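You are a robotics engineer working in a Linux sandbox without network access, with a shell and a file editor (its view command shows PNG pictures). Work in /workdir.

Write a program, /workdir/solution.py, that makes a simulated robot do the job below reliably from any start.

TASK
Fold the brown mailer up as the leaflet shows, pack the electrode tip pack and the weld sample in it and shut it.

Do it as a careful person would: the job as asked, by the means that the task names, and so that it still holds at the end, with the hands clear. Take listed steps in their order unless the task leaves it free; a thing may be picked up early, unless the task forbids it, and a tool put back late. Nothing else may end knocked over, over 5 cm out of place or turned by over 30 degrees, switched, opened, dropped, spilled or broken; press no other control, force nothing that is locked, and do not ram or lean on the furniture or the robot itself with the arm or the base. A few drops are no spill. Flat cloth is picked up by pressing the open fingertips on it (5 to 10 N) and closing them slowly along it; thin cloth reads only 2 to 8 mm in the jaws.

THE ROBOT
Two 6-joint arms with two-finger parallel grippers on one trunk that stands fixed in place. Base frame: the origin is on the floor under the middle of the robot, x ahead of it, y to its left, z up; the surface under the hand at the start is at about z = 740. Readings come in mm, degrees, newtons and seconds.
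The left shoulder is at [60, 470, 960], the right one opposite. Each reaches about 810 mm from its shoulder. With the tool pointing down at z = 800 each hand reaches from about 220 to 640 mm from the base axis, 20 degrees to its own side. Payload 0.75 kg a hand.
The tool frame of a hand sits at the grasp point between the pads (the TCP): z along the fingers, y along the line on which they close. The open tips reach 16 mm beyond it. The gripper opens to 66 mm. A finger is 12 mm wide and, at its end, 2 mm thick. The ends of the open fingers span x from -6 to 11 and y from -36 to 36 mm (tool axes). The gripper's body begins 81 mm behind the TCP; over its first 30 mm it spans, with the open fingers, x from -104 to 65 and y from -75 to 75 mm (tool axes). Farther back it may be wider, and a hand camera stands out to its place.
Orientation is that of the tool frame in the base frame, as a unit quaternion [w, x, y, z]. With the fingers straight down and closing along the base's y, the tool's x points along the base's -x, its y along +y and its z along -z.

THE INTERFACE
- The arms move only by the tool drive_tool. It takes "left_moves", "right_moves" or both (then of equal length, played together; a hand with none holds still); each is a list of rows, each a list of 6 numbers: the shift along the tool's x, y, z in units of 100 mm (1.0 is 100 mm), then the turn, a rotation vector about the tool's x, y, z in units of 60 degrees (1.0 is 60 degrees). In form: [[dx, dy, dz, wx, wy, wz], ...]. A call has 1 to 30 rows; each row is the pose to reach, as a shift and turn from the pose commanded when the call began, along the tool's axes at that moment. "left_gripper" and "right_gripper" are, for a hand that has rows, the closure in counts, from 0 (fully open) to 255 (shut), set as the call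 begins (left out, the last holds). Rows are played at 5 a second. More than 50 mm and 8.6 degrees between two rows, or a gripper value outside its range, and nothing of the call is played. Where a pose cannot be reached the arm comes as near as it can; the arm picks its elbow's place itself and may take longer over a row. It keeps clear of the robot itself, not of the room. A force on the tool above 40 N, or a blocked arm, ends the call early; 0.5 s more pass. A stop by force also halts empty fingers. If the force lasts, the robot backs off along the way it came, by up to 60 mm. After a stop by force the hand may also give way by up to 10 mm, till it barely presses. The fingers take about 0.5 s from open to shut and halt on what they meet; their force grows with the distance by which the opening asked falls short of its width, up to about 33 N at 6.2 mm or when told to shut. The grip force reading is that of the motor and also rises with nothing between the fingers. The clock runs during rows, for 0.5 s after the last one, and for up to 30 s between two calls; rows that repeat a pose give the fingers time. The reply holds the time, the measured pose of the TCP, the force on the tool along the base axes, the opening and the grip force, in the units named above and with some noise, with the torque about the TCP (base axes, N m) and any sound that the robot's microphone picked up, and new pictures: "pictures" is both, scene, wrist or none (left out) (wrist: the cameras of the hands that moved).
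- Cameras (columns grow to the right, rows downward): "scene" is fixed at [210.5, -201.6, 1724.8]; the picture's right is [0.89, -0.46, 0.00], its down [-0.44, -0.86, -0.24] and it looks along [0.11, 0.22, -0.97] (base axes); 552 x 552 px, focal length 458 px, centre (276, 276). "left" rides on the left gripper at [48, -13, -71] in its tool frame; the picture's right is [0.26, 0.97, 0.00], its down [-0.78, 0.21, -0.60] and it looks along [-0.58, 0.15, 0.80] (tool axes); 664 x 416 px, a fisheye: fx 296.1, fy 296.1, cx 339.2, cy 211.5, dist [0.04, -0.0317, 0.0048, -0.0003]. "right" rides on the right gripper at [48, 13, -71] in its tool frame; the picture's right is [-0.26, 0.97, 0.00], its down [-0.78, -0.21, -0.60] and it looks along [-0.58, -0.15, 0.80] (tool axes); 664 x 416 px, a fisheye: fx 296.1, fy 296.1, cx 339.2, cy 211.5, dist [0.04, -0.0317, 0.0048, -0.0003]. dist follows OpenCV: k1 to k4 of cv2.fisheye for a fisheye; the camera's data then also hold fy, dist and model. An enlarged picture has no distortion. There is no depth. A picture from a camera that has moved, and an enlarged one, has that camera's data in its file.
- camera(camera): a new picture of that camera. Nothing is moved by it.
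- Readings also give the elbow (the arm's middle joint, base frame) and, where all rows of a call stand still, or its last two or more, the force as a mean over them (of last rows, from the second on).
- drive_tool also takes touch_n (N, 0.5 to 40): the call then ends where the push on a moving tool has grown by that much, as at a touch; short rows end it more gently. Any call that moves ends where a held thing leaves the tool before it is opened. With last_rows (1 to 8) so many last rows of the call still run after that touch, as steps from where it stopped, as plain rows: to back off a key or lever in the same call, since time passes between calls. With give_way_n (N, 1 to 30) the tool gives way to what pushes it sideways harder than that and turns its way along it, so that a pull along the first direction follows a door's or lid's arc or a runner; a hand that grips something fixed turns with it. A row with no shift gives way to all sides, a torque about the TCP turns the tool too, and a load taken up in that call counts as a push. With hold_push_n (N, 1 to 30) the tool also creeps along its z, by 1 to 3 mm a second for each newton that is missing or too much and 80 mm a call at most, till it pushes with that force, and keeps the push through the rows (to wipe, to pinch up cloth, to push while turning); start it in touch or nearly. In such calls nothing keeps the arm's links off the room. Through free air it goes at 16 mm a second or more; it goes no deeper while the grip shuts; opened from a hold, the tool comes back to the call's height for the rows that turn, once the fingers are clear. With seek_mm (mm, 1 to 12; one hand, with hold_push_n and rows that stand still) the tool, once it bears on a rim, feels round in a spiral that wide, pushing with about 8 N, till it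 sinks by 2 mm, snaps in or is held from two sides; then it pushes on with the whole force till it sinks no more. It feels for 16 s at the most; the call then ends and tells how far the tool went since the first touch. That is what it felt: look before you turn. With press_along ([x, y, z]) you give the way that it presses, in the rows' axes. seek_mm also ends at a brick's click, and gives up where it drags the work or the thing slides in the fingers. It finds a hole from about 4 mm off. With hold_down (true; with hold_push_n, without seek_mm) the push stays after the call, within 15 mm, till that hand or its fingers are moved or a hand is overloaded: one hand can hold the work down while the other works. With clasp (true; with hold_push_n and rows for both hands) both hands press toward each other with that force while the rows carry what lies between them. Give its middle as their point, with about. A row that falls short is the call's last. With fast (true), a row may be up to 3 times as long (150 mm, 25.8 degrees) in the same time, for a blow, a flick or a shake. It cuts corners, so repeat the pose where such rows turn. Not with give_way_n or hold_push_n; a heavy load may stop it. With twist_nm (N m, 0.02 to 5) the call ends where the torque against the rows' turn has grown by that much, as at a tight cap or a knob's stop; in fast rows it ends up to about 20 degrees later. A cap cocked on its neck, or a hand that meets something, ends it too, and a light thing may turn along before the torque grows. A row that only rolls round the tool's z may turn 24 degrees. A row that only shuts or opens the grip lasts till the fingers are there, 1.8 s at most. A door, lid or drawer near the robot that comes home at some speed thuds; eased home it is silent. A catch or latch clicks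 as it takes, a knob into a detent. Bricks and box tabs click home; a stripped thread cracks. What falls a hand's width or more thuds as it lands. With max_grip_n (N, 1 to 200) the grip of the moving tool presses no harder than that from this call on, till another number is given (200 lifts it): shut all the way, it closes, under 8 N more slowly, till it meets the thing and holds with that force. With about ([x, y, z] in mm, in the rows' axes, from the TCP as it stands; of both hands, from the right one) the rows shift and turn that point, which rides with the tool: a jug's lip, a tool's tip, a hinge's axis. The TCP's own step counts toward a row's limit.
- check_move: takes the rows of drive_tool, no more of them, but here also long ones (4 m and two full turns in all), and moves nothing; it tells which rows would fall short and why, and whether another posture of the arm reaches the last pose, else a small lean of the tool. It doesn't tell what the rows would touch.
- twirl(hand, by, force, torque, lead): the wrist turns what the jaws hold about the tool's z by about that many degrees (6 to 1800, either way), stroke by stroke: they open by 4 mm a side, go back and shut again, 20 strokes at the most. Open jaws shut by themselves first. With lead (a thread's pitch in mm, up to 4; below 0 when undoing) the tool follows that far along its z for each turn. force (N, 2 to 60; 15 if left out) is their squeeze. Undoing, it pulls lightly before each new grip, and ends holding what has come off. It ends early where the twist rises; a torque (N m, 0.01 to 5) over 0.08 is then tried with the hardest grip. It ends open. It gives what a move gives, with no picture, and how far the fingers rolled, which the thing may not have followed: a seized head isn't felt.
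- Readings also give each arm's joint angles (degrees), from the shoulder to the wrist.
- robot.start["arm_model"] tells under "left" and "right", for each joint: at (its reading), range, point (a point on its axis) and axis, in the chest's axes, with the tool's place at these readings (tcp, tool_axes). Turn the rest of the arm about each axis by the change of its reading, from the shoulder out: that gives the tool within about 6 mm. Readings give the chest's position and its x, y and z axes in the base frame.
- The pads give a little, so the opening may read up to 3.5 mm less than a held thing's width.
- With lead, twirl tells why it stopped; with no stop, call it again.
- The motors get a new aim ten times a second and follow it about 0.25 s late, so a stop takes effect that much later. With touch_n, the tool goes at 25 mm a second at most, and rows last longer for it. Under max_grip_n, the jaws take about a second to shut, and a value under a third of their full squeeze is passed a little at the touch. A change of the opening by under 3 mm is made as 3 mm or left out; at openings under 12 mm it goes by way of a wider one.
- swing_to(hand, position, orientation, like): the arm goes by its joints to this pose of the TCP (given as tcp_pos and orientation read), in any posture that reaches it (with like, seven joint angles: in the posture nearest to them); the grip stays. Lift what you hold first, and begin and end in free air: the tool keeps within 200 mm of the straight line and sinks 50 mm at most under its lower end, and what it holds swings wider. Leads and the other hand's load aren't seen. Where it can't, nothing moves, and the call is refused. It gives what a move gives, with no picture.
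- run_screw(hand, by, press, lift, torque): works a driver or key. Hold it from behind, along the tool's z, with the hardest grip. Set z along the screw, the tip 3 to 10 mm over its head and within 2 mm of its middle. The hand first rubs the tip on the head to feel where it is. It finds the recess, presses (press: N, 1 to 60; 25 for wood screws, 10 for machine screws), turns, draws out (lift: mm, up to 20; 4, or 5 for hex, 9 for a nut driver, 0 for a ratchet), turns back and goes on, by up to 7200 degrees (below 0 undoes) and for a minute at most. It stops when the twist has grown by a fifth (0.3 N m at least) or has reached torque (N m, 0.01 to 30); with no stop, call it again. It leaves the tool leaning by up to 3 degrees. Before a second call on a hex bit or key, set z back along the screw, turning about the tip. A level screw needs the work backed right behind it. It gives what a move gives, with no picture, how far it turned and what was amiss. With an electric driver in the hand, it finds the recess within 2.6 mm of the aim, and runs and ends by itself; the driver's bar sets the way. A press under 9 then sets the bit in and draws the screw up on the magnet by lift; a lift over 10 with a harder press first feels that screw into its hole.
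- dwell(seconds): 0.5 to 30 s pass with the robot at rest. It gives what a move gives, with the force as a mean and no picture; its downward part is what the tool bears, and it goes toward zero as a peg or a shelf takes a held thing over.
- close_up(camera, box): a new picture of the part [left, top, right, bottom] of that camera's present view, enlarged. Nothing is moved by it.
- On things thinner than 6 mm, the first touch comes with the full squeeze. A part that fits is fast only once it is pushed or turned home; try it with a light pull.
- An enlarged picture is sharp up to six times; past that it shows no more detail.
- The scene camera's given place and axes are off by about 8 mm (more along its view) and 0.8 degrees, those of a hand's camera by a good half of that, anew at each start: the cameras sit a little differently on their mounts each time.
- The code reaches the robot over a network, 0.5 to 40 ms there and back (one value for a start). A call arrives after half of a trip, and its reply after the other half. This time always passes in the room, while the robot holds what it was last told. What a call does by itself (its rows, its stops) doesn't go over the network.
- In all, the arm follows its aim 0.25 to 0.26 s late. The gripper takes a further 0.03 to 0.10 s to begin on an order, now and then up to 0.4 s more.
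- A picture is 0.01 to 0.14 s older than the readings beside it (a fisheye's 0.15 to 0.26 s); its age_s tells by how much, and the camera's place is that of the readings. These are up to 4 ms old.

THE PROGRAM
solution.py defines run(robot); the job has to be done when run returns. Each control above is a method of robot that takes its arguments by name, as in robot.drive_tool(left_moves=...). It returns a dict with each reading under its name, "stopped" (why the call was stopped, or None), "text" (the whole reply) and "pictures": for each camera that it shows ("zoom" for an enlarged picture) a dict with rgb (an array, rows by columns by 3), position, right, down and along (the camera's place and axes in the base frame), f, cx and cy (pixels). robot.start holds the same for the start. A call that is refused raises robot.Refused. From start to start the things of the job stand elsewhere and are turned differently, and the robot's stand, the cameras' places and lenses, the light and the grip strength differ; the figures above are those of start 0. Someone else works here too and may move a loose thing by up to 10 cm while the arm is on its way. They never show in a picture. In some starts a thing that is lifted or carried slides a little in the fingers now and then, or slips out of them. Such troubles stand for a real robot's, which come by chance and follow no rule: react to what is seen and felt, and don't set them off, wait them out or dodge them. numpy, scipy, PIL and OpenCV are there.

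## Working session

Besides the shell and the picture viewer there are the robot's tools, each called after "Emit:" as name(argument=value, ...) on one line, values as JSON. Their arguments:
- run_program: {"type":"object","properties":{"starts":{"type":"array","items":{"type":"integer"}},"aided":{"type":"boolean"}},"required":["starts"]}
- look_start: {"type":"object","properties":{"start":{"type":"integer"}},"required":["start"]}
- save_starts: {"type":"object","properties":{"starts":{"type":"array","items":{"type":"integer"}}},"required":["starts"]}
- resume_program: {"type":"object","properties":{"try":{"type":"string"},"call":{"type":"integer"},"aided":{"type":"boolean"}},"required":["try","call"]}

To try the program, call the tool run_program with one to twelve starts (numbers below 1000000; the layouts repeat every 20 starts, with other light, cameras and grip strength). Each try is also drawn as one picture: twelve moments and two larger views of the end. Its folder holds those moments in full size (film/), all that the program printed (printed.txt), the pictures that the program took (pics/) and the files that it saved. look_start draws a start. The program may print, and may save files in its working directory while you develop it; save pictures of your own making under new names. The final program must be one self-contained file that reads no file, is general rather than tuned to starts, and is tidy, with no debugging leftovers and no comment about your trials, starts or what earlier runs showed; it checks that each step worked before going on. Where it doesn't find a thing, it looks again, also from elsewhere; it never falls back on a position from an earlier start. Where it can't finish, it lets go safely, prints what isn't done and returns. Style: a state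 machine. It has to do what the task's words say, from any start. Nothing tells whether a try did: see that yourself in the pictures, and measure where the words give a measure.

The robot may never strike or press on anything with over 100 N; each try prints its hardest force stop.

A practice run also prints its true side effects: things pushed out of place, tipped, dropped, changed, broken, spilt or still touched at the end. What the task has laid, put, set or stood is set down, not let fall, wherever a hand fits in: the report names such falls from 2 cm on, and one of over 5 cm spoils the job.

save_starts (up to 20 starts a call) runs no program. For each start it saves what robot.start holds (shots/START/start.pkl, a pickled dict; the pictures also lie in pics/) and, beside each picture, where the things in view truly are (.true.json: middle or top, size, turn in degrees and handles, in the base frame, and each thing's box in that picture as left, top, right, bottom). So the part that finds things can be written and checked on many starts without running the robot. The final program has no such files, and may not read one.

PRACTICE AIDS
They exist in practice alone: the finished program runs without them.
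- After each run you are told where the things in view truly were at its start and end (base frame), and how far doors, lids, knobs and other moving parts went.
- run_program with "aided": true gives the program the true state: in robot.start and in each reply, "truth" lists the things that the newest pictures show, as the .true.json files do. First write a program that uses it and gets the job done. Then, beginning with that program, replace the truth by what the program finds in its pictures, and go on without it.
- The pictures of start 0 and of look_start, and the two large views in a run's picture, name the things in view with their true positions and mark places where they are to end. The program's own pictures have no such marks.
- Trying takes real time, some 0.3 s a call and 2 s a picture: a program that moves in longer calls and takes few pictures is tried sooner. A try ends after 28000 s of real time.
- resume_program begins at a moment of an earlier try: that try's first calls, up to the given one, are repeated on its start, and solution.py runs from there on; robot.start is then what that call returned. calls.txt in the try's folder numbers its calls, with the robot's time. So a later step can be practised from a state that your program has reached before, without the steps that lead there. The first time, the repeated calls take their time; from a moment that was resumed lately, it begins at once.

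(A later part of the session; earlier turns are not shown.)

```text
truly, parts that move: brown mailer left front ear turns from 90 (shut) to 0 (open) degrees: -0 at the start, -10.2 to 172 on the way, 89.5 at the end; brown mailer right lid wing turns from 90 (shut) to 0 (open) degrees: 0 at the start, 0 to 172 on the way, 93.9 at the end; brown mailer left outer wall turns from 90 (shut) to 0 (open) degrees: -0 at the start, -0 to 90.6 on the way, 89.6 at the end; brown mailer left wall top turns from 90 (shut) to 0 (open) degrees: -0 at the start, -1.3 to 99.2 on the way, 82.6 at the end; brown mailer lid turns from 90 (shut) to 0 (open) degrees: -0 at the start, -70.3 to 91.5 on the way, 91.5 at the end; brown mailer left inner wall turns from 90 (shut) to 0 (open) degrees: -0 at the start, -0.6 to 109.5 on the way, 96.6 at the end; brown mailer right back ear turns from 90 (shut) to 0 (open) degrees: 0 at the start, -27.8 to 172 on the way, 89.4 at the end; brown mailer tuck flap turns from 90 (shut) to 0 (open) degrees: -0 at the start, -0 to 113.8 on the way, 88 at the end
calibrate the cameras
put the weld sample aside
put the electrode tip pack aside
trying to put the electrode tip pack aside: the jaws do not hold the electrode tip pack
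see the mailer
put the electrode tip pack aside
see the mailer
turn the blank sideways
see the mailer
turn the blank sideways
see the mailer
turn the blank sideways
see the mailer
raise the front wall
see the mailer
raise the back wall
see the mailer
turn the front to the robot
see the mailer
fold the left ears
see the mailer
fold the right ears
see the mailer
lock the right side wall
trying to lock the right side wall: a move was cut short: stopped in row 3 (right hand): the force on the tool passed its limit at 40 N (the readings are from after the stop); the commanded pose is now the measured one
see the mailer
lock the right side wall
see the mailer
lock the left side wall
see the mailer
fold the left wing
see the mailer
fold the right wing
see the mailer
fold the tuck flap
see the mailer
pack the electrode tip pack
see the mailer
pack the weld sample
see the mailer
shut the lid
see the mailer
done: the mailer is folded, packed and shut

start 110: the program ran to its end; ended at 888 s after 562 calls; force stops 1, the hardest at 40 N; side effects: none; picture: runs/071_start110/film.png
truly, at the start (base frame, mm): brown mailer middle [340.0, -81.0, 741.0], turned -173.0 degrees; electrode tip pack middle [325.0, -380.0, 748.0], turned 165.0 degrees; brown mailer inside top [340.0, -85.0, 743.0], turned -173.0 degrees; weld sample middle [327.0, 190.0, 748.0], turned -128.0 degrees; brown mailer tuck flap middle [367.0, -299.0, 741.0], turned to -0.0 degrees (shut 90.0, open 0.0); brown mailer lid middle [358.0, -229.0, 741.0], turned to -0.0 degrees (shut 90.0, open 0.0); brown mailer front wall middle [330.0, -6.0, 741.0], turned to 0.0 degrees (shut 90.0, open 0.0); brown mailer right lid wing middle [266.0, -241.0, 741.0], turned to 0.0 degrees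 (shut 90.0, open 0.0); brown mailer right front ear middle [231.0, -20.0, 741.0], turned to -0.0 degrees (shut 90.0, open 0.0); brown mailer left lid wing middle [451.0, -217.0, 741.0], turned to 0.0 degrees (shut 90.0, open 0.0); brown mailer back wall middle [349.0, -156.0, 741.0], turned to -0.0 degrees (shut 90.0, open 0.0); brown mailer right outer wall middle [228.0, -95.0, 741.0], turned to -0.0 degrees (shut 90.0, open 0.0); brown mailer left front ear middle [430.0, 5.0, 741.0], turned to -0.0 degrees (shut 90.0, open 0.0); brown mailer right back ear middle [250.0, -167.0, 741.0], turned to 0.0 degrees (shut 90.0, open 0.0); brown mailer right wall top middle [196.0, -99.0, 741.0], turned to -0.0 degrees (shut 90.0, open 0.0); brown mailer left back ear middle [448.0, -142.0, 741.0], turned to 0.0 degrees (shut 90.0, open 0.0)
truly, at the end (base frame, mm): brown mailer middle [378.0, 5.0, 741.0], turned -90.0 degrees; brown mailer left wall top middle [379.0, 85.0, 800.0], turned to 81.7 degrees (shut 90.0, open 0.0); brown mailer right wall top middle [378.0, -75.0, 800.0], turned to 80.5 degrees (shut 90.0, open 0.0); brown mailer left outer wall middle [379.0, 88.0, 771.0], turned to 89.6 degrees (shut 90.0, open 0.0); brown mailer left inner wall middle [379.0, 81.0, 772.0], turned to 97.6 degrees (shut 90.0, open 0.0); brown mailer right outer wall middle [378.0, -79.0, 771.0], turned to 89.6 degrees (shut 90.0, open 0.0); brown mailer left lid wing middle [380.0, 75.0, 777.0], turned to 94.2 degrees (shut 90.0, open 0.0); brown mailer right inner wall middle [378.0, -71.0, 772.0], turned to 98.7 degrees (shut 90.0, open 0.0); brown mailer right lid wing middle [380.0, -65.0, 777.0], turned to 94.8 degrees (shut 90.0, open 0.0); brown mailer lid middle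 [379.0, 5.0, 797.0], turned to 91.5 degrees (shut 90.0, open 0.0); brown mailer front wall middle [331.0, 5.0, 770.0], turned to 89.2 degrees (shut 90.0, open 0.0); brown mailer tuck flap middle [334.0, 5.0, 770.0], turned to 88.0 degrees (shut 90.0, open 0.0); brown mailer back wall middle [424.0, 5.0, 771.0], turned to 91.2 degrees (shut 90.0, open 0.0)
truly, parts that move: brown mailer tuck flap turns from 90 (shut) to 0 (open) degrees: -0 at the start, -0 to 113.2 on the way, 88 at the end; brown mailer lid turns from 90 (shut) to 0 (open) degrees: -0 at the start, -72.7 to 91.5 on the way, 91.5 at the end; brown mailer front wall turns from 90 (shut) to 0 (open) degrees: 0 at the start, -0.1 to 140.3 on the way, 89.2 at the end; brown mailer right lid wing turns from 90 (shut) to 0 (open) degrees: 0 at the start, 0 to 172 on the way, 94.8 at the end; brown mailer right front ear turns from 90 (shut) to 0 (open) degrees: -0 at the start, -11.4 to 172 on the way, 89.4 at the end; brown mailer left lid wing turns from 90 (shut) to 0 (open) degrees: 0 at the start, 0 to 172 on the way, 94.2 at the end; brown mailer back wall turns from 90 (shut) to 0 (open) degrees: -0 at the start, -0 to 149.8 on the way, 91.2 at the end; brown mailer right outer wall turns from 90 (shut) to 0 (open) degrees: -0 at the start, -0 to 90.6 on the way, 89.6 at the end
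calibrate the cameras
put the weld sample aside
put the electrode tip pack aside
see the mailer
turn the blank sideways
see the mailer
raise the front wall
see the mailer
raise the back wall
trying to raise the back wall: a move was cut short: stopped in row 5 (right hand): the force on the tool passed its limit at 40 N (the readings are from after the stop); the commanded pose is now the measured one
see the mailer
raise the back wall
see the mailer
turn the front to the robot
see the mailer
fold the left ears
see the mailer
fold the right ears
see the mailer
lock the right side wall
see the mailer
lock the left side wall
see the mailer
fold the left wing
see the mailer
fold the right wing
see the mailer
fold the tuck flap
see the mailer
pack the electrode tip pack
see the mailer
pack the weld sample
see the mailer
shut the lid
see the mailer
done: the mailer is folded, packed and shut

start 111: the program ran to its end; ended at 917 s after 612 calls; force stops 0; side effects: none; picture: runs/071_start111/film.png
truly, at the start (base frame, mm): brown mailer middle [454.0, -147.0, 741.0], turned -135.0 degrees; electrode tip pack middle [405.0, -434.0, 748.0], turned -163.0 degrees; brown mailer inside top [457.0, -150.0, 743.0], turned -135.0 degrees; weld sample middle [371.0, 121.0, 748.0], turned -140.0 degrees; brown mailer front wall middle [401.0, -94.0, 741.0], turned to 0.0 degrees (shut 90.0, open 0.0); brown mailer right front ear middle [331.0, -166.0, 741.0], turned to -0.0 degrees (shut 90.0, open 0.0); brown mailer left front ear middle [472.0, -24.0, 741.0], turned to -0.0 degrees (shut 90.0, open 0.0); brown mailer right inner wall middle [330.0, -272.0, 741.0], turned to -0.0 degrees (shut 90.0, open 0.0); brown mailer right wall top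 middle [352.0, -250.0, 741.0], turned to -0.0 degrees (shut 90.0, open 0.0); brown mailer right back ear middle [436.0, -270.0, 741.0], turned to 0.0 degrees (shut 90.0, open 0.0); brown mailer right outer wall middle [375.0, -227.0, 741.0], turned to -0.0 degrees (shut 90.0, open 0.0); brown mailer left outer wall middle [533.0, -68.0, 741.0], turned to -0.0 degrees (shut 90.0, open 0.0); brown mailer right lid wing middle [494.0, -318.0, 741.0], turned to 0.0 degrees (shut 90.0, open 0.0); brown mailer left wall top middle [556.0, -45.0, 741.0], turned to -0.0 degrees (shut 90.0, open 0.0); brown mailer left inner wall middle [578.0, -22.0, 741.0], turned to -0.0 degrees (shut 90.0, open 0.0); brown mailer back wall middle [508.0, -201.0, 741.0], turned to -0.0 degrees (shut 90.0, open 0.0)
truly, at the end (base frame, mm): brown mailer right wall top middle [385.0, -85.0, 800.0], turned to 80.1 degrees (shut 90.0, open 0.0); brown mailer left wall top middle [383.0, 76.0, 800.0], turned to 80.6 degrees (shut 90.0, open 0.0); brown mailer right outer wall middle [385.0, -88.0, 771.0], turned to 89.6 degrees (shut 90.0, open 0.0); brown mailer left outer wall middle [383.0, 79.0, 771.0], turned to 89.6 degrees (shut 90.0, open 0.0); brown mailer right inner wall middle [385.0, -81.0, 772.0], turned to 99.1 degrees (shut 90.0, open 0.0); brown mailer right lid wing middle [387.0, -75.0, 777.0], turned to 94.3 degrees (shut 90.0, open 0.0); brown mailer left inner wall middle [383.0, 72.0, 772.0], turned to 98.6 degrees (shut 90.0, open 0.0); brown mailer left lid wing middle [385.0, 66.0, 777.0], turned to 94.1 degrees (shut 90.0, open 0.0); brown mailer lid middle [385.0, -5.0, 797.0], turned to 91.5 degrees (shut 90.0, open 0.0); brown mailer front wall middle [337.0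, -5.0, 770.0], turned to 89.2 degrees (shut 90.0, open 0.0); brown mailer tuck flap middle [340.0, -5.0, 770.0], turned to 88.0 degrees (shut 90.0, open 0.0); brown mailer back wall middle [430.0, -4.0, 771.0], turned to 91.2 degrees (shut 90.0, open 0.0)
truly, parts that move: brown mailer front wall turns from 90 (shut) to 0 (open) degrees: 0 at the start, -0.1 to 140.4 on the way, 89.2 at the end; brown mailer right front ear turns from 90 (shut) to 0 (open) degrees: -0 at the start, -11.7 to 172 on the way, 89.4 at the end; brown mailer left front ear turns from 90 (shut) to 0 (open) degrees: -0 at the start, -11.7 to 172 on the way, 89.4 at the end; brown mailer right inner wall turns from 90 (shut) to 0 (open) degrees: -0 at the start, -0.6 to 110.7 on the way, 99.1 at the end; brown mailer right wall top turns from 90 (shut) to 0 (open) degrees: -0 at the start, -0.5 to 94.9 on the way, 80.1 at the end; brown mailer right back ear turns from 90 (shut) to 0 (open) degrees: 0 at the start, -31.1 to 172 on the way, 89.4 at the end; brown mailer right outer wall turns from 90 (shut) to 0 (open) degrees: -0 at the start, -1.7 to 90.6 on the way, 89.6 at the end; brown mailer left outer wall turns from 90 (shut) to 0 (open) degrees: -0 at the start, -0.5 to 90.6 on the way, 89.6 at the end
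calibrate the cameras
put the weld sample aside
put the electrode tip pack aside
see the mailer
turn the blank sideways
see the mailer
raise the front wall
see the mailer
raise the back wall
see the mailer
turn the front to the robot
see the mailer
fold the left ears
see the mailer
fold the right ears
see the mailer
lock the right side wall
see the mailer
lock the left side wall
see the mailer
fold the left wing
see the mailer
fold the right wing
see the mailer
fold the tuck flap
see the mailer
pack the electrode tip pack
trying to pack the electrode tip pack: the jaws do not hold the electrode tip pack
see the mailer
pack the electrode tip pack
see the mailer
pack the weld sample
trying to pack the weld sample: a move was cut short: stopped in row 5 (left hand): the held thing left the tool; the commanded pose is now the measured one
see the mailer
pack the weld sample
see the mailer
shut the lid
see the mailer
done: the mailer is folded, packed and shut
```

```bash
cd /workdir; cp solution.py solution_v2.py; cat /tmp/sheet.py; for s in 100 111; do ls runs/071_start$s | head; grep -n close_up runs/071_start$s/calls.txt | tail -6; done
```

```text
import sys,cv2,numpy as np,glob
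d=sys.argv[1]; ims=[]
for n in sys.argv[2:]:
    f=glob.glob(f'/workdir/runs/{d}/pics/{n}_*.png')+glob.glob(f'/workdir/runs/{d}/film/{n}*.png') if not n.startswith('f') else glob.glob(f'/workdir/runs/{d}/film/{n[1:]}_*.png')
    im=cv2.imread(f[0]); im=(255*(im/255.)**.75).astype(np.uint8); H=400
    im=cv2.resize(im,(int(im.shape[1]*H/im.shape[0]),H),interpolation=cv2.INTER_AREA); cv2.putText(im,n,(5,18),0,.6,(0,255,255),2); ims.append(im)
rows=[[]]
for im in ims:
    if sum(i.shape[1] for i in rows[-1])+im.shape[1]>1700: rows.append([])
    rows[-1].append(im)
rows=[np.hstack(r) for r in rows]; W=max(r.shape[1] for r in rows)
cv2.imwrite('/workdir/view/a.png',np.vstack([np.pad(r,((0,0),(0,W-r.shape[1]),(0,0))) for r in rows]))
calls.txt
film
film.png
pics
printed.txt
solution.py
469:469 727.7 s close_up
485:485 754.6 s close_up
491:491 759.8 s close_up
507:507 786.1 s close_up
514:514 793.8 s close_up
536:536 834.5 s close_up
calls.txt
film
film.png
pics
printed.txt
solution.py
529:529 799.4 s close_up
545:545 819.9 s close_up
565:565 837.9 s close_up
581:581 864.2 s close_up
588:588 871.9 s close_up
610:610 912.4 s close_up
```

View /workdir/runs/071_start111/film.png

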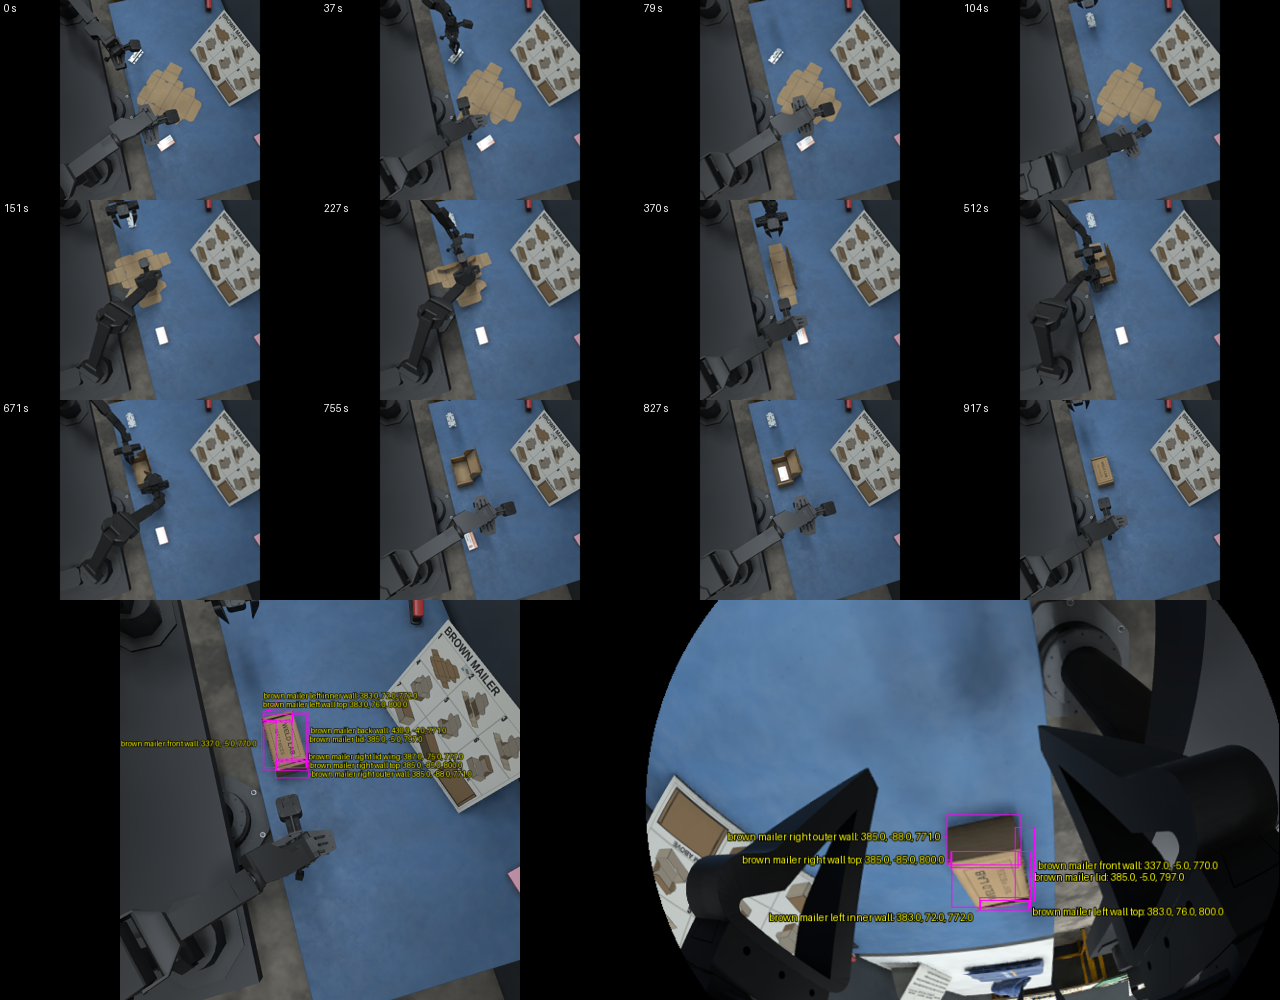

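```bash
cd /workdir; cat > /tmp/before.py <<'E'
import sys,cv2,numpy as np,glob
run=sys.argv[1]; ims=[]
for d in sorted(glob.glob(f'/workdir/runs/{run}_start*')):
    ns=[l.split()[0] for l in open(d+'/calls.txt') if 'close_up' in l]
    n=ns[-3]
    f=glob.glob(f'{d}/pics/{int(n):03d}_zoom.png')[0]
    im=cv2.imread(f); h,w=im.shape[:2]; im=im[h//4:3*h//4,w//4:3*w//4]
    im=(255*(im/255.)**.75).astype(np.uint8)
    im=cv2.resize(im,(330,330),interpolation=cv2.INTER_AREA); cv2.putText(im,d.split('start')[-1]+' #'+n,(5,18),0,.6,(0,255,255),2); ims.append(im)
while len(ims)%4: ims.append(ims[0]*0)
cv2.imwrite('/workdir/view/a.png',np.vstack([np.hstack(ims[i:i+4]) for i in range(0,len(ims),4)]))
E
python3 /tmp/before.py 071
```

```text
Traceback (most recent call last):
  File "/tmp/before.py", line 6, in <module>
    f=glob.glob(f'{d}/pics/{int(n):03d}_zoom.png')[0]
      ~~~~~~~~~~~~~~~~~~~~~~~~~~~~~~~~~~~~~~~~~~~~^^^
IndexError: list index out of range
```

View /workdir/view/a.png

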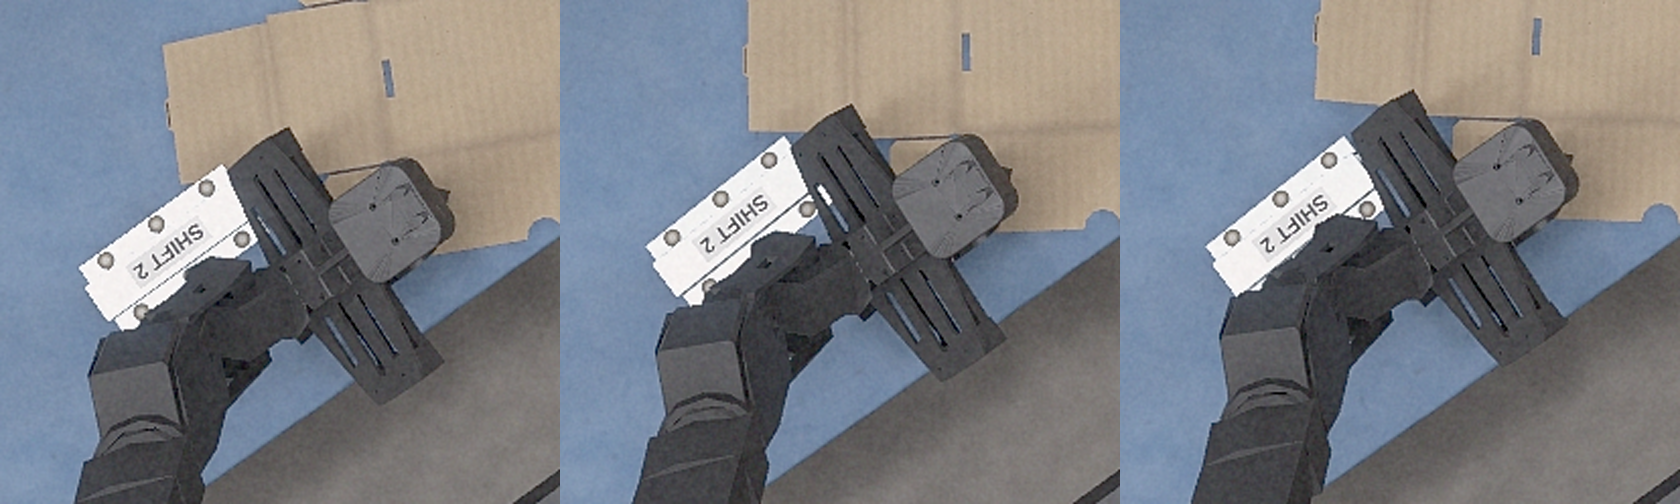

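```bash
cd /workdir; ls runs/071_start100/pics | grep zoom.png | tail -5; sed -i 's|ns=\[l.split.*|ns=sorted(int(f.split("/")[-1].split("_")[0]) for f in glob.glob(d+"/pics/*_zoom.png")); ns=list(map(str,ns))|' /tmp/before.py; python3 /tmp/before.py 071
```

```text
535_zoom.png
541_zoom.png
558_zoom.png
565_zoom.png
588_zoom.png
```

View /workdir/view/a.png

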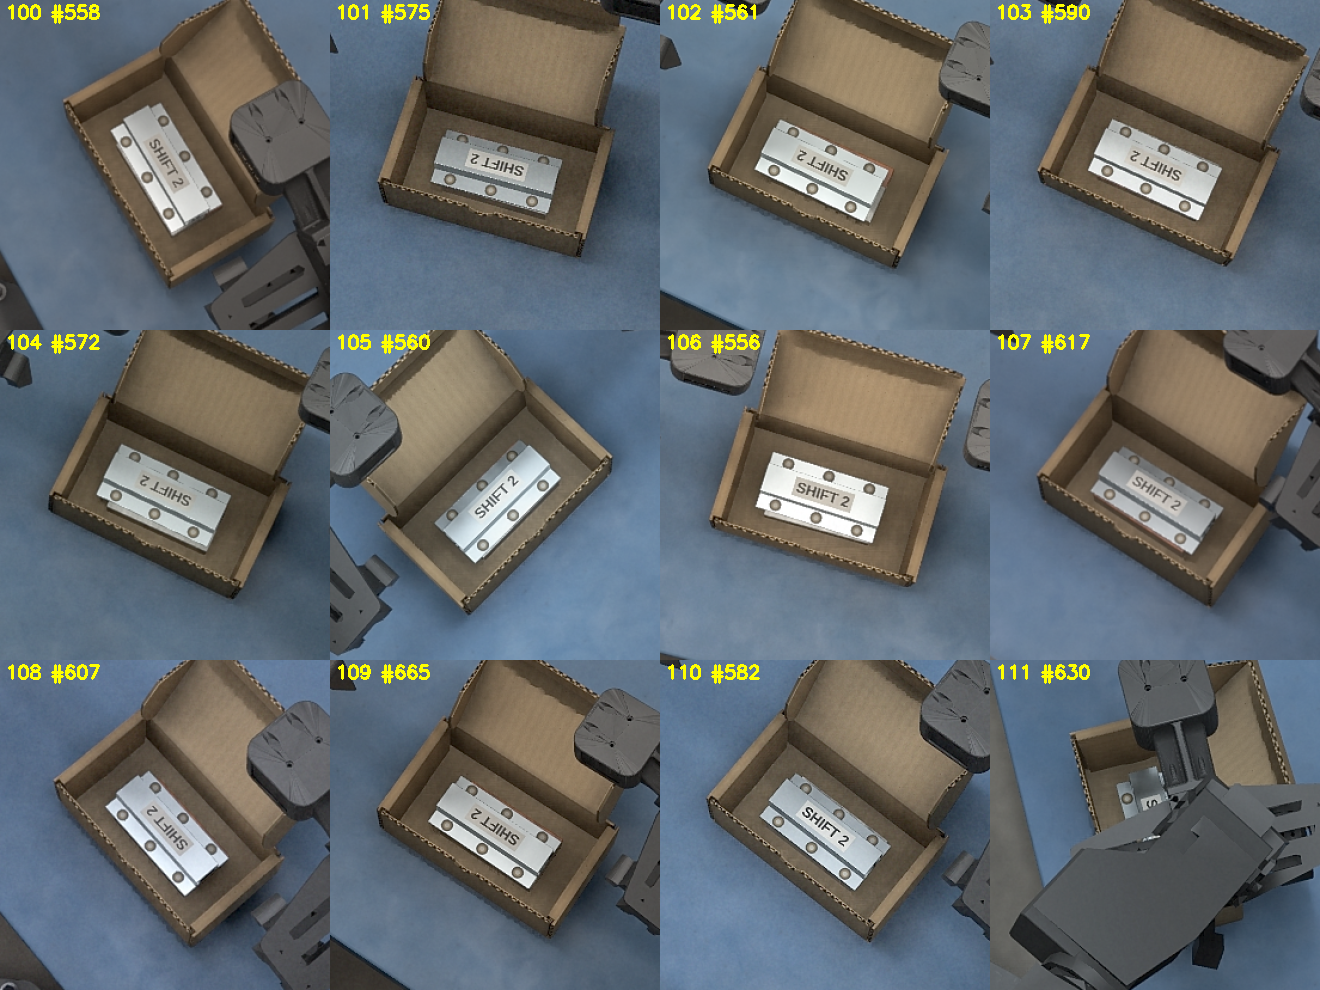

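```bash
cd /workdir; sed 's/n=ns\[-3\]/n=ns[-5] if "111" not in d else ns[-6]/' /tmp/before.py > /tmp/before2.py; python3 /tmp/before2.py 071; grep -n -i "stop\|force" runs/071_start109/calls.txt runs/071_start110/calls.txt runs/070_start41/calls.txt | head; sed -n '/^\[286/,/^\[332/p' runs/070_start41/log.txt | cut -c1-250; sed -n '286,332p' runs/070_start41/calls.txt | tr '\n' ';'
```

```text
[286 479s] lock the right side wall
   hold left o2.1 g33 lag [ 0.6 -1. ]
   see[295] 2 (380,3,-90) err [0.7 0.3] -0.0
  ? 319 heard: click
   TROUBLE 319 a move was cut short: stopped in row 3 (right hand): the force on the tool passed its limit at 40 N (the readings are from after the stop); the commanded pose is now the measured one
   see[332] 3 (388,6,-88) err [0.5 0.4] 0.3 outerR=90/90 topR=83/80 innerR=97/100
[332 548s] lock the left side wall
286 479.0 s close_up;287 481.6 s swing_to;288 482.9 s drive_tool;289 484.2 s drive_tool;290 485.7 s drive_tool;291 486.4 s drive_tool;292 487.4 s drive_tool;293 488.4 s dwell;294 488.4 s camera;295 488.4 s close_up;296 490.6 s swing_to;297 492.6 s drive_tool;298 493.5 s drive_tool;299 495.0 s drive_tool;300 496.5 s drive_tool;301 497.9 s drive_tool;302 498.8 s drive_tool;303 503.7 s drive_tool;304 507.0 s drive_tool;305 508.1 s swing_to;306 509.0 s drive_tool;307 513.5 s drive_tool;308 514.9 s drive_tool;309 518.0 s drive_tool;310 519.6 s drive_tool;311 520.7 s drive_tool;312 522.2 s drive_tool;313 523.2 s drive_tool;314 524.5 s drive_tool;315 526.4 s drive_tool;316 527.9 s drive_tool;317 529.0 s drive_tool;318 530.1 s drive_tool;319 531.3 s drive_tool;320 532.6 s drive_tool;321 535.2 s drive_tool;322 536.4 s drive_tool;323 538.9 s drive_tool;324 541.9 s swing_to;325 543.0 s drive_tool;326 544.0 s dwell;327 544.0 s camera;328 545.6 s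 swing_to;329 546.7 s drive_tool;330 547.7 s dwell;331 547.7 s camera;332 547.8 s close_up;
```

View /workdir/view/a.png

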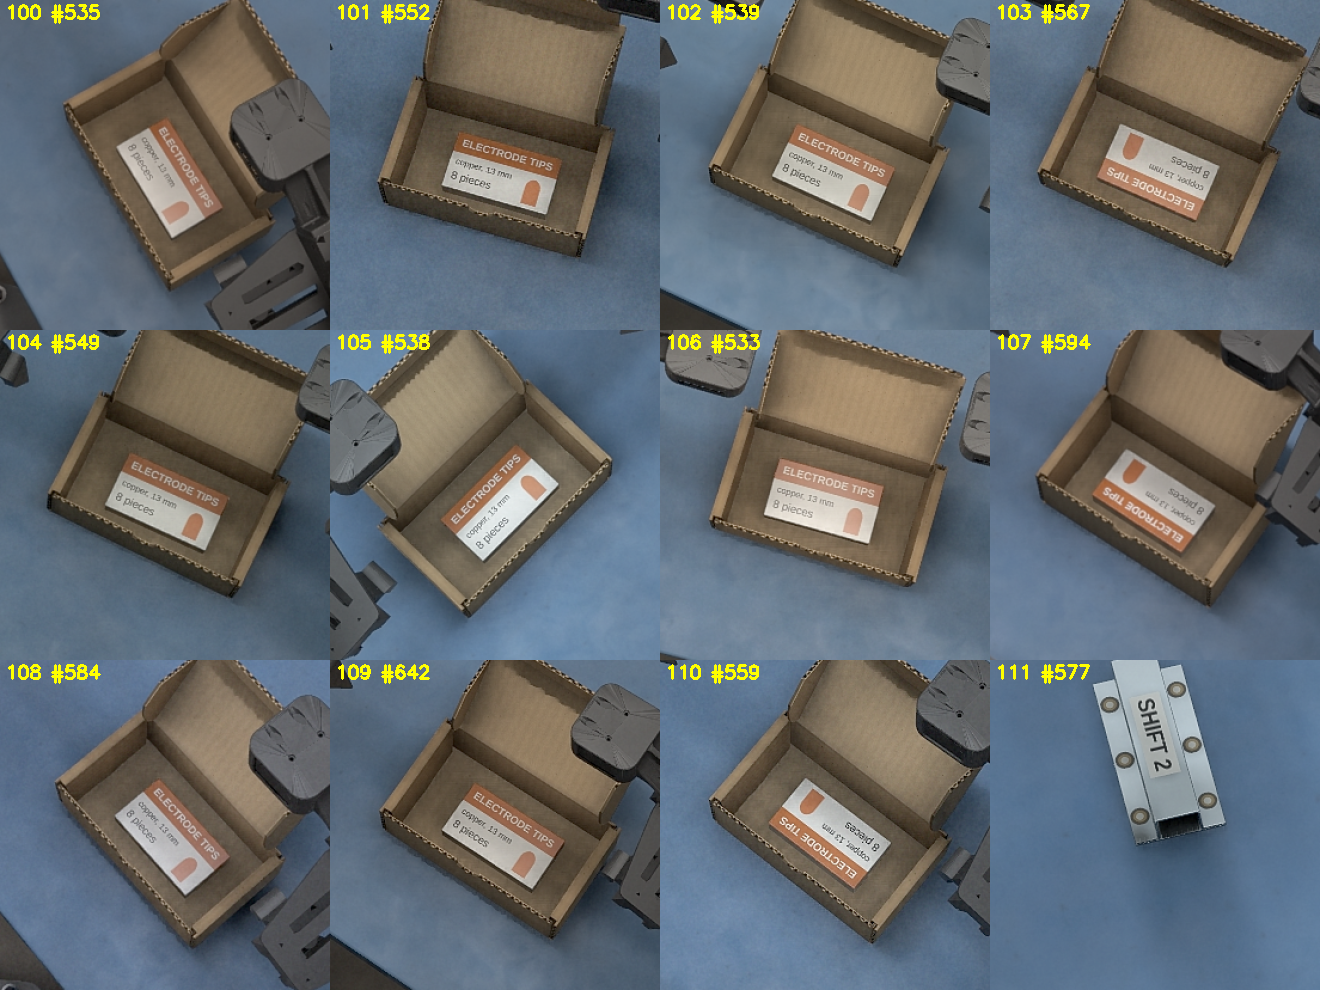

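```bash
cd /workdir; for s in 109 110; do echo == $s; awk '{printf "%s:%s:%s ", $1,$2,substr($4,1,2)} /close_up/{print ""}' runs/071_start$s/calls.txt | awk -v s=$s '(s==109 && NR>=17 && NR<=26) || (s==110 && NR>=7 && NR<=13)'; ls runs/071_start$s/film; done; ls dev; cat /tmp/fresh.py
```

```text
== 109
297:465.3:sw 298:466.9:dr 299:471.0:dr 300:473.3:dr 301:474.5:dr 302:477.4:dr 303:478.9:sw 304:480.3:dr 305:484.4:dr 306:486.8:dr 307:487.9:dr 308:490.8:dr 309:491.8:dr 310:492.9:dr 311:494.6:dr 312:496.2:sw 313:497.4:dr 314:498.4:dw 315:498.4:ca 316:500.8:sw 317:501.9:dr 318:502.9:dw 319:503.0:ca 320:503.0:cl 
321:505.5:sw 322:506.9:dr 323:508.2:dr 324:509.8:dr 325:510.5:dr 326:511.4:dr 327:512.5:dw 328:512.5:ca 329:512.5:cl 
330:515.1:sw 331:516.5:dr 332:520.6:dr 333:523.0:dr 334:524.1:dr 335:527.0:dr 336:528.6:sw 337:529.9:dr 338:534.1:dr 339:536.4:dr 340:537.5:dr 341:540.5:dr 342:541.4:dr 343:542.5:dr 344:544.3:dr 345:545.9:sw 346:547.0:dr 347:548.0:dw 348:548.0:ca 349:550.4:sw 350:551.5:dr 351:552.5:dw 352:552.5:ca 353:552.6:cl 
354:555.0:sw 355:556.4:dr 356:557.8:dr 357:559.3:dr 358:560.3:dr 359:561.3:dr 360:562.3:dw 361:562.4:ca 362:562.4:cl 
363:564.5:sw 364:566.5:dr 365:567.4:dr 366:568.9:dr 367:570.5:dr 368:571.8:dr 369:572.7:dr 370:577.7:dr 371:581.0:dr 372:582.1:sw 373:583.0:dr 374:587.6:dr 375:588.9:dr 376:592.6:dr 377:593.7:dr 378:594.8:dr 379:596.4:dr 380:597.3:dr 381:598.6:dr 382:600.6:dr 383:602.1:dr 384:603.2:dr 385:604.5:dr 386:605.9:dr 387:608.4:dr 388:609.5:dr 389:612.1:dr 390:614.9:sw 391:616.1:dr 392:617.1:dw 393:617.1:ca 394:618.7:sw 395:619.8:dr 396:620.8:dw 397:620.9:ca 398:620.9:cl 
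399:625.0:sw 400:626.3:dr 401:627.6:dr 402:629.2:dr 403:630.1:dr 404:631.0:dr 405:632.1:dw 406:632.1:ca 407:632.1:cl 
408:634.6:sw 409:636.0:dr 410:639.5:dr 411:640.4:dr 412:643.6:dr 413:644.7:dr 414:645.9:dr 415:647.4:dr 416:648.4:dr 417:649.7:dr 418:651.6:dr 419:653.2:dr 420:654.3:dr 421:655.4:dr 422:656.6:dr 423:658.3:dr 424:661.4:sw 425:662.4:dr 426:663.5:dr 427:665.2:dr 428:666.8:sw 429:668.0:dr 430:669.0:dw 431:669.0:ca 432:670.8:sw 433:671.9:dr 434:673.0:dw 435:673.0:ca 436:673.0:cl 
437:677.9:sw 438:679.2:dr 439:680.6:dr 440:682.1:dr 441:682.9:dr 442:683.8:dr 443:684.8:dw 444:684.8:ca 445:684.9:cl 
446:687.1:sw 447:689.0:dr 448:690.2:dr 449:691.7:dr 450:693.2:dr 451:694.6:dr 452:695.5:dr 453:700.5:dr 454:703.8:dr 455:704.9:sw 456:705.8:dr 457:710.5:dr 458:711.8:dr 459:715.5:dr 460:716.8:dr 461:717.9:dr 462:719.4:dr 463:720.6:dr 464:722.1:dr 465:723.9:dr 466:725.2:dr 467:727.2:dr 468:728.7:dr 469:729.9:dr 470:731.0:dr 471:732.1:dr 472:733.9:dr 473:737.0:sw 474:737.9:dr 475:739.0:dr 476:740.9:dr 477:742.4:sw 478:743.6:dr 479:744.6:dw 480:744.6:ca 481:746.3:sw 482:747.5:dr 483:748.5:dw 484:748.5:ca 485:748.5:cl 
486:752.1:sw 487:753.4:dr 488:754.7:dr 489:756.3:dr 490:757.2:dr 491:758.4:dr 492:759.4:dw 493:759.4:ca 494:759.4:cl 
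00_0s.png
01_37s.png
02_84s.png
03_113s.png
04_155s.png
05_217s.png
06_341s.png
07_488s.png
08_602s.png
09_705s.png
10_869s.png
11_977s.png
== 110
126:155.8:sw 127:157.6:dr 128:158.7:dr 129:159.9:dr 130:160.9:dw 131:160.9:ca 132:161.0:cl 
133:163.4:sw 134:165.0:dr 135:166.5:dr 136:168.5:dr 137:170.2:dr 138:173.4:dr 139:183.9:dw 140:186.4:dr 141:188.4:dr 142:190.6:sw 143:192.4:dr 144:194.1:dr 145:196.1:dr 146:199.6:dr 147:201.2:dr 148:202.3:dr 149:203.5:dr 150:205.0:dr 151:206.2:dr 152:207.3:dr 153:208.2:dr 154:211.8:dr 155:212.9:dr 156:214.1:dr 157:215.2:dr 158:216.4:dr 159:217.6:dr 160:221.1:dr 161:233.7:dw 162:237.4:dr 163:238.6:dr 164:240.7:dr 165:242.3:sw 166:243.5:dr 167:244.5:dw 168:244.5:ca 169:246.7:sw 170:247.9:dr 171:248.9:dw 172:248.9:ca 173:249.0:cl 
174:251.7:sw 175:253.4:dr 176:254.6:dr 177:256.3:dr 178:257.3:dw 179:257.4:ca 180:257.4:cl 
181:259.8:sw 182:261.5:dr 183:263.1:dr 184:264.6:dr 185:265.8:dr 186:268.5:dr 187:269.6:dr 188:272.2:dr 189:274.1:sw 190:275.2:dr 191:276.2:dw 192:276.2:ca 193:278.4:sw 194:279.5:dw 195:279.5:ca 196:279.6:cl 
197:282.4:sw 198:284.2:dr 199:285.3:dr 200:287.1:dr 201:288.2:dw 202:288.2:ca 203:288.2:cl 
204:290.6:sw 205:292.4:dr 206:293.9:dr 207:295.9:dr 208:301.2:dr 209:304.6:dr 210:306.3:dr 211:311.1:sw 212:311.9:sw 213:313.6:dr 214:320.2:dr 215:323.7:dr 216:354.3:dw 217:374.8:dw 218:381.2:dr 219:382.9:dr 220:385.1:dr 221:388.6:sw 222:389.7:dr 223:390.8:dw 224:390.8:ca 225:392.6:sw 226:393.7:dr 227:394.8:dw 228:394.8:ca 229:394.8:cl 
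230:397.9:sw 231:399.9:sw 232:401.1:dr 233:402.2:dr 234:403.8:dr 235:409.5:dr 236:410.7:dr 237:412.2:dr 238:413.6:sw 239:414.7:dr 240:415.8:dw 241:415.8:ca 242:417.5:sw 243:418.5:dw 244:418.6:ca 245:418.6:cl 
00_0s.png
01_39s.png
02_79s.png
03_106s.png
04_153s.png
05_216s.png
06_274s.png
07_395s.png
08_542s.png
09_671s.png
10_789s.png
11_888s.png
__pycache__
after.py
build.py
cal1.pkl
dry.py
ed.py
exp.py
geo.py
job.py
maps.py
model.py
plate.py
probe.py
reach.py
rig.py
see.py
sil.py
vis0.py
import sys; sys.path.insert(0,'/workdir/dev')
from exp import *
def run(robot):
    fresh(robot).go()
```

```bash
cd /workdir; ls runs/071_start110/pics | awk -F_ '$1>=180 && $1<=215' | grep png | tr '\n' ' '; python3 - <<'E'
import glob
fs=sorted(glob.glob('/workdir/runs/071_start110/pics/*_zoom.png'))
print([f.split('/')[-1] for f in fs][:14])
E
```

```text
196_right.png 201_left.png 202_zoom.png 208_right.png 209_zoom.png ['004_zoom.png', '076_zoom.png', '097_zoom.png', '111_zoom.png', '126_zoom.png', '146_zoom.png', '154_zoom.png', '202_zoom.png', '209_zoom.png', '227_zoom.png', '234_zoom.png', '266_zoom.png', '283_zoom.png', '292_zoom.png']
```

```bash
cd /workdir; ls runs/071_start110/pics | awk -F_ '$1>=209 && $1<=236' | grep png | tr '\n' ' '; python3 /tmp/sheet.py 071_start110 208 209 f06 227 234
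```

```text
209_zoom.png 223_left.png 226_right.png 227_zoom.png 233_right.png 234_zoom.png 
```

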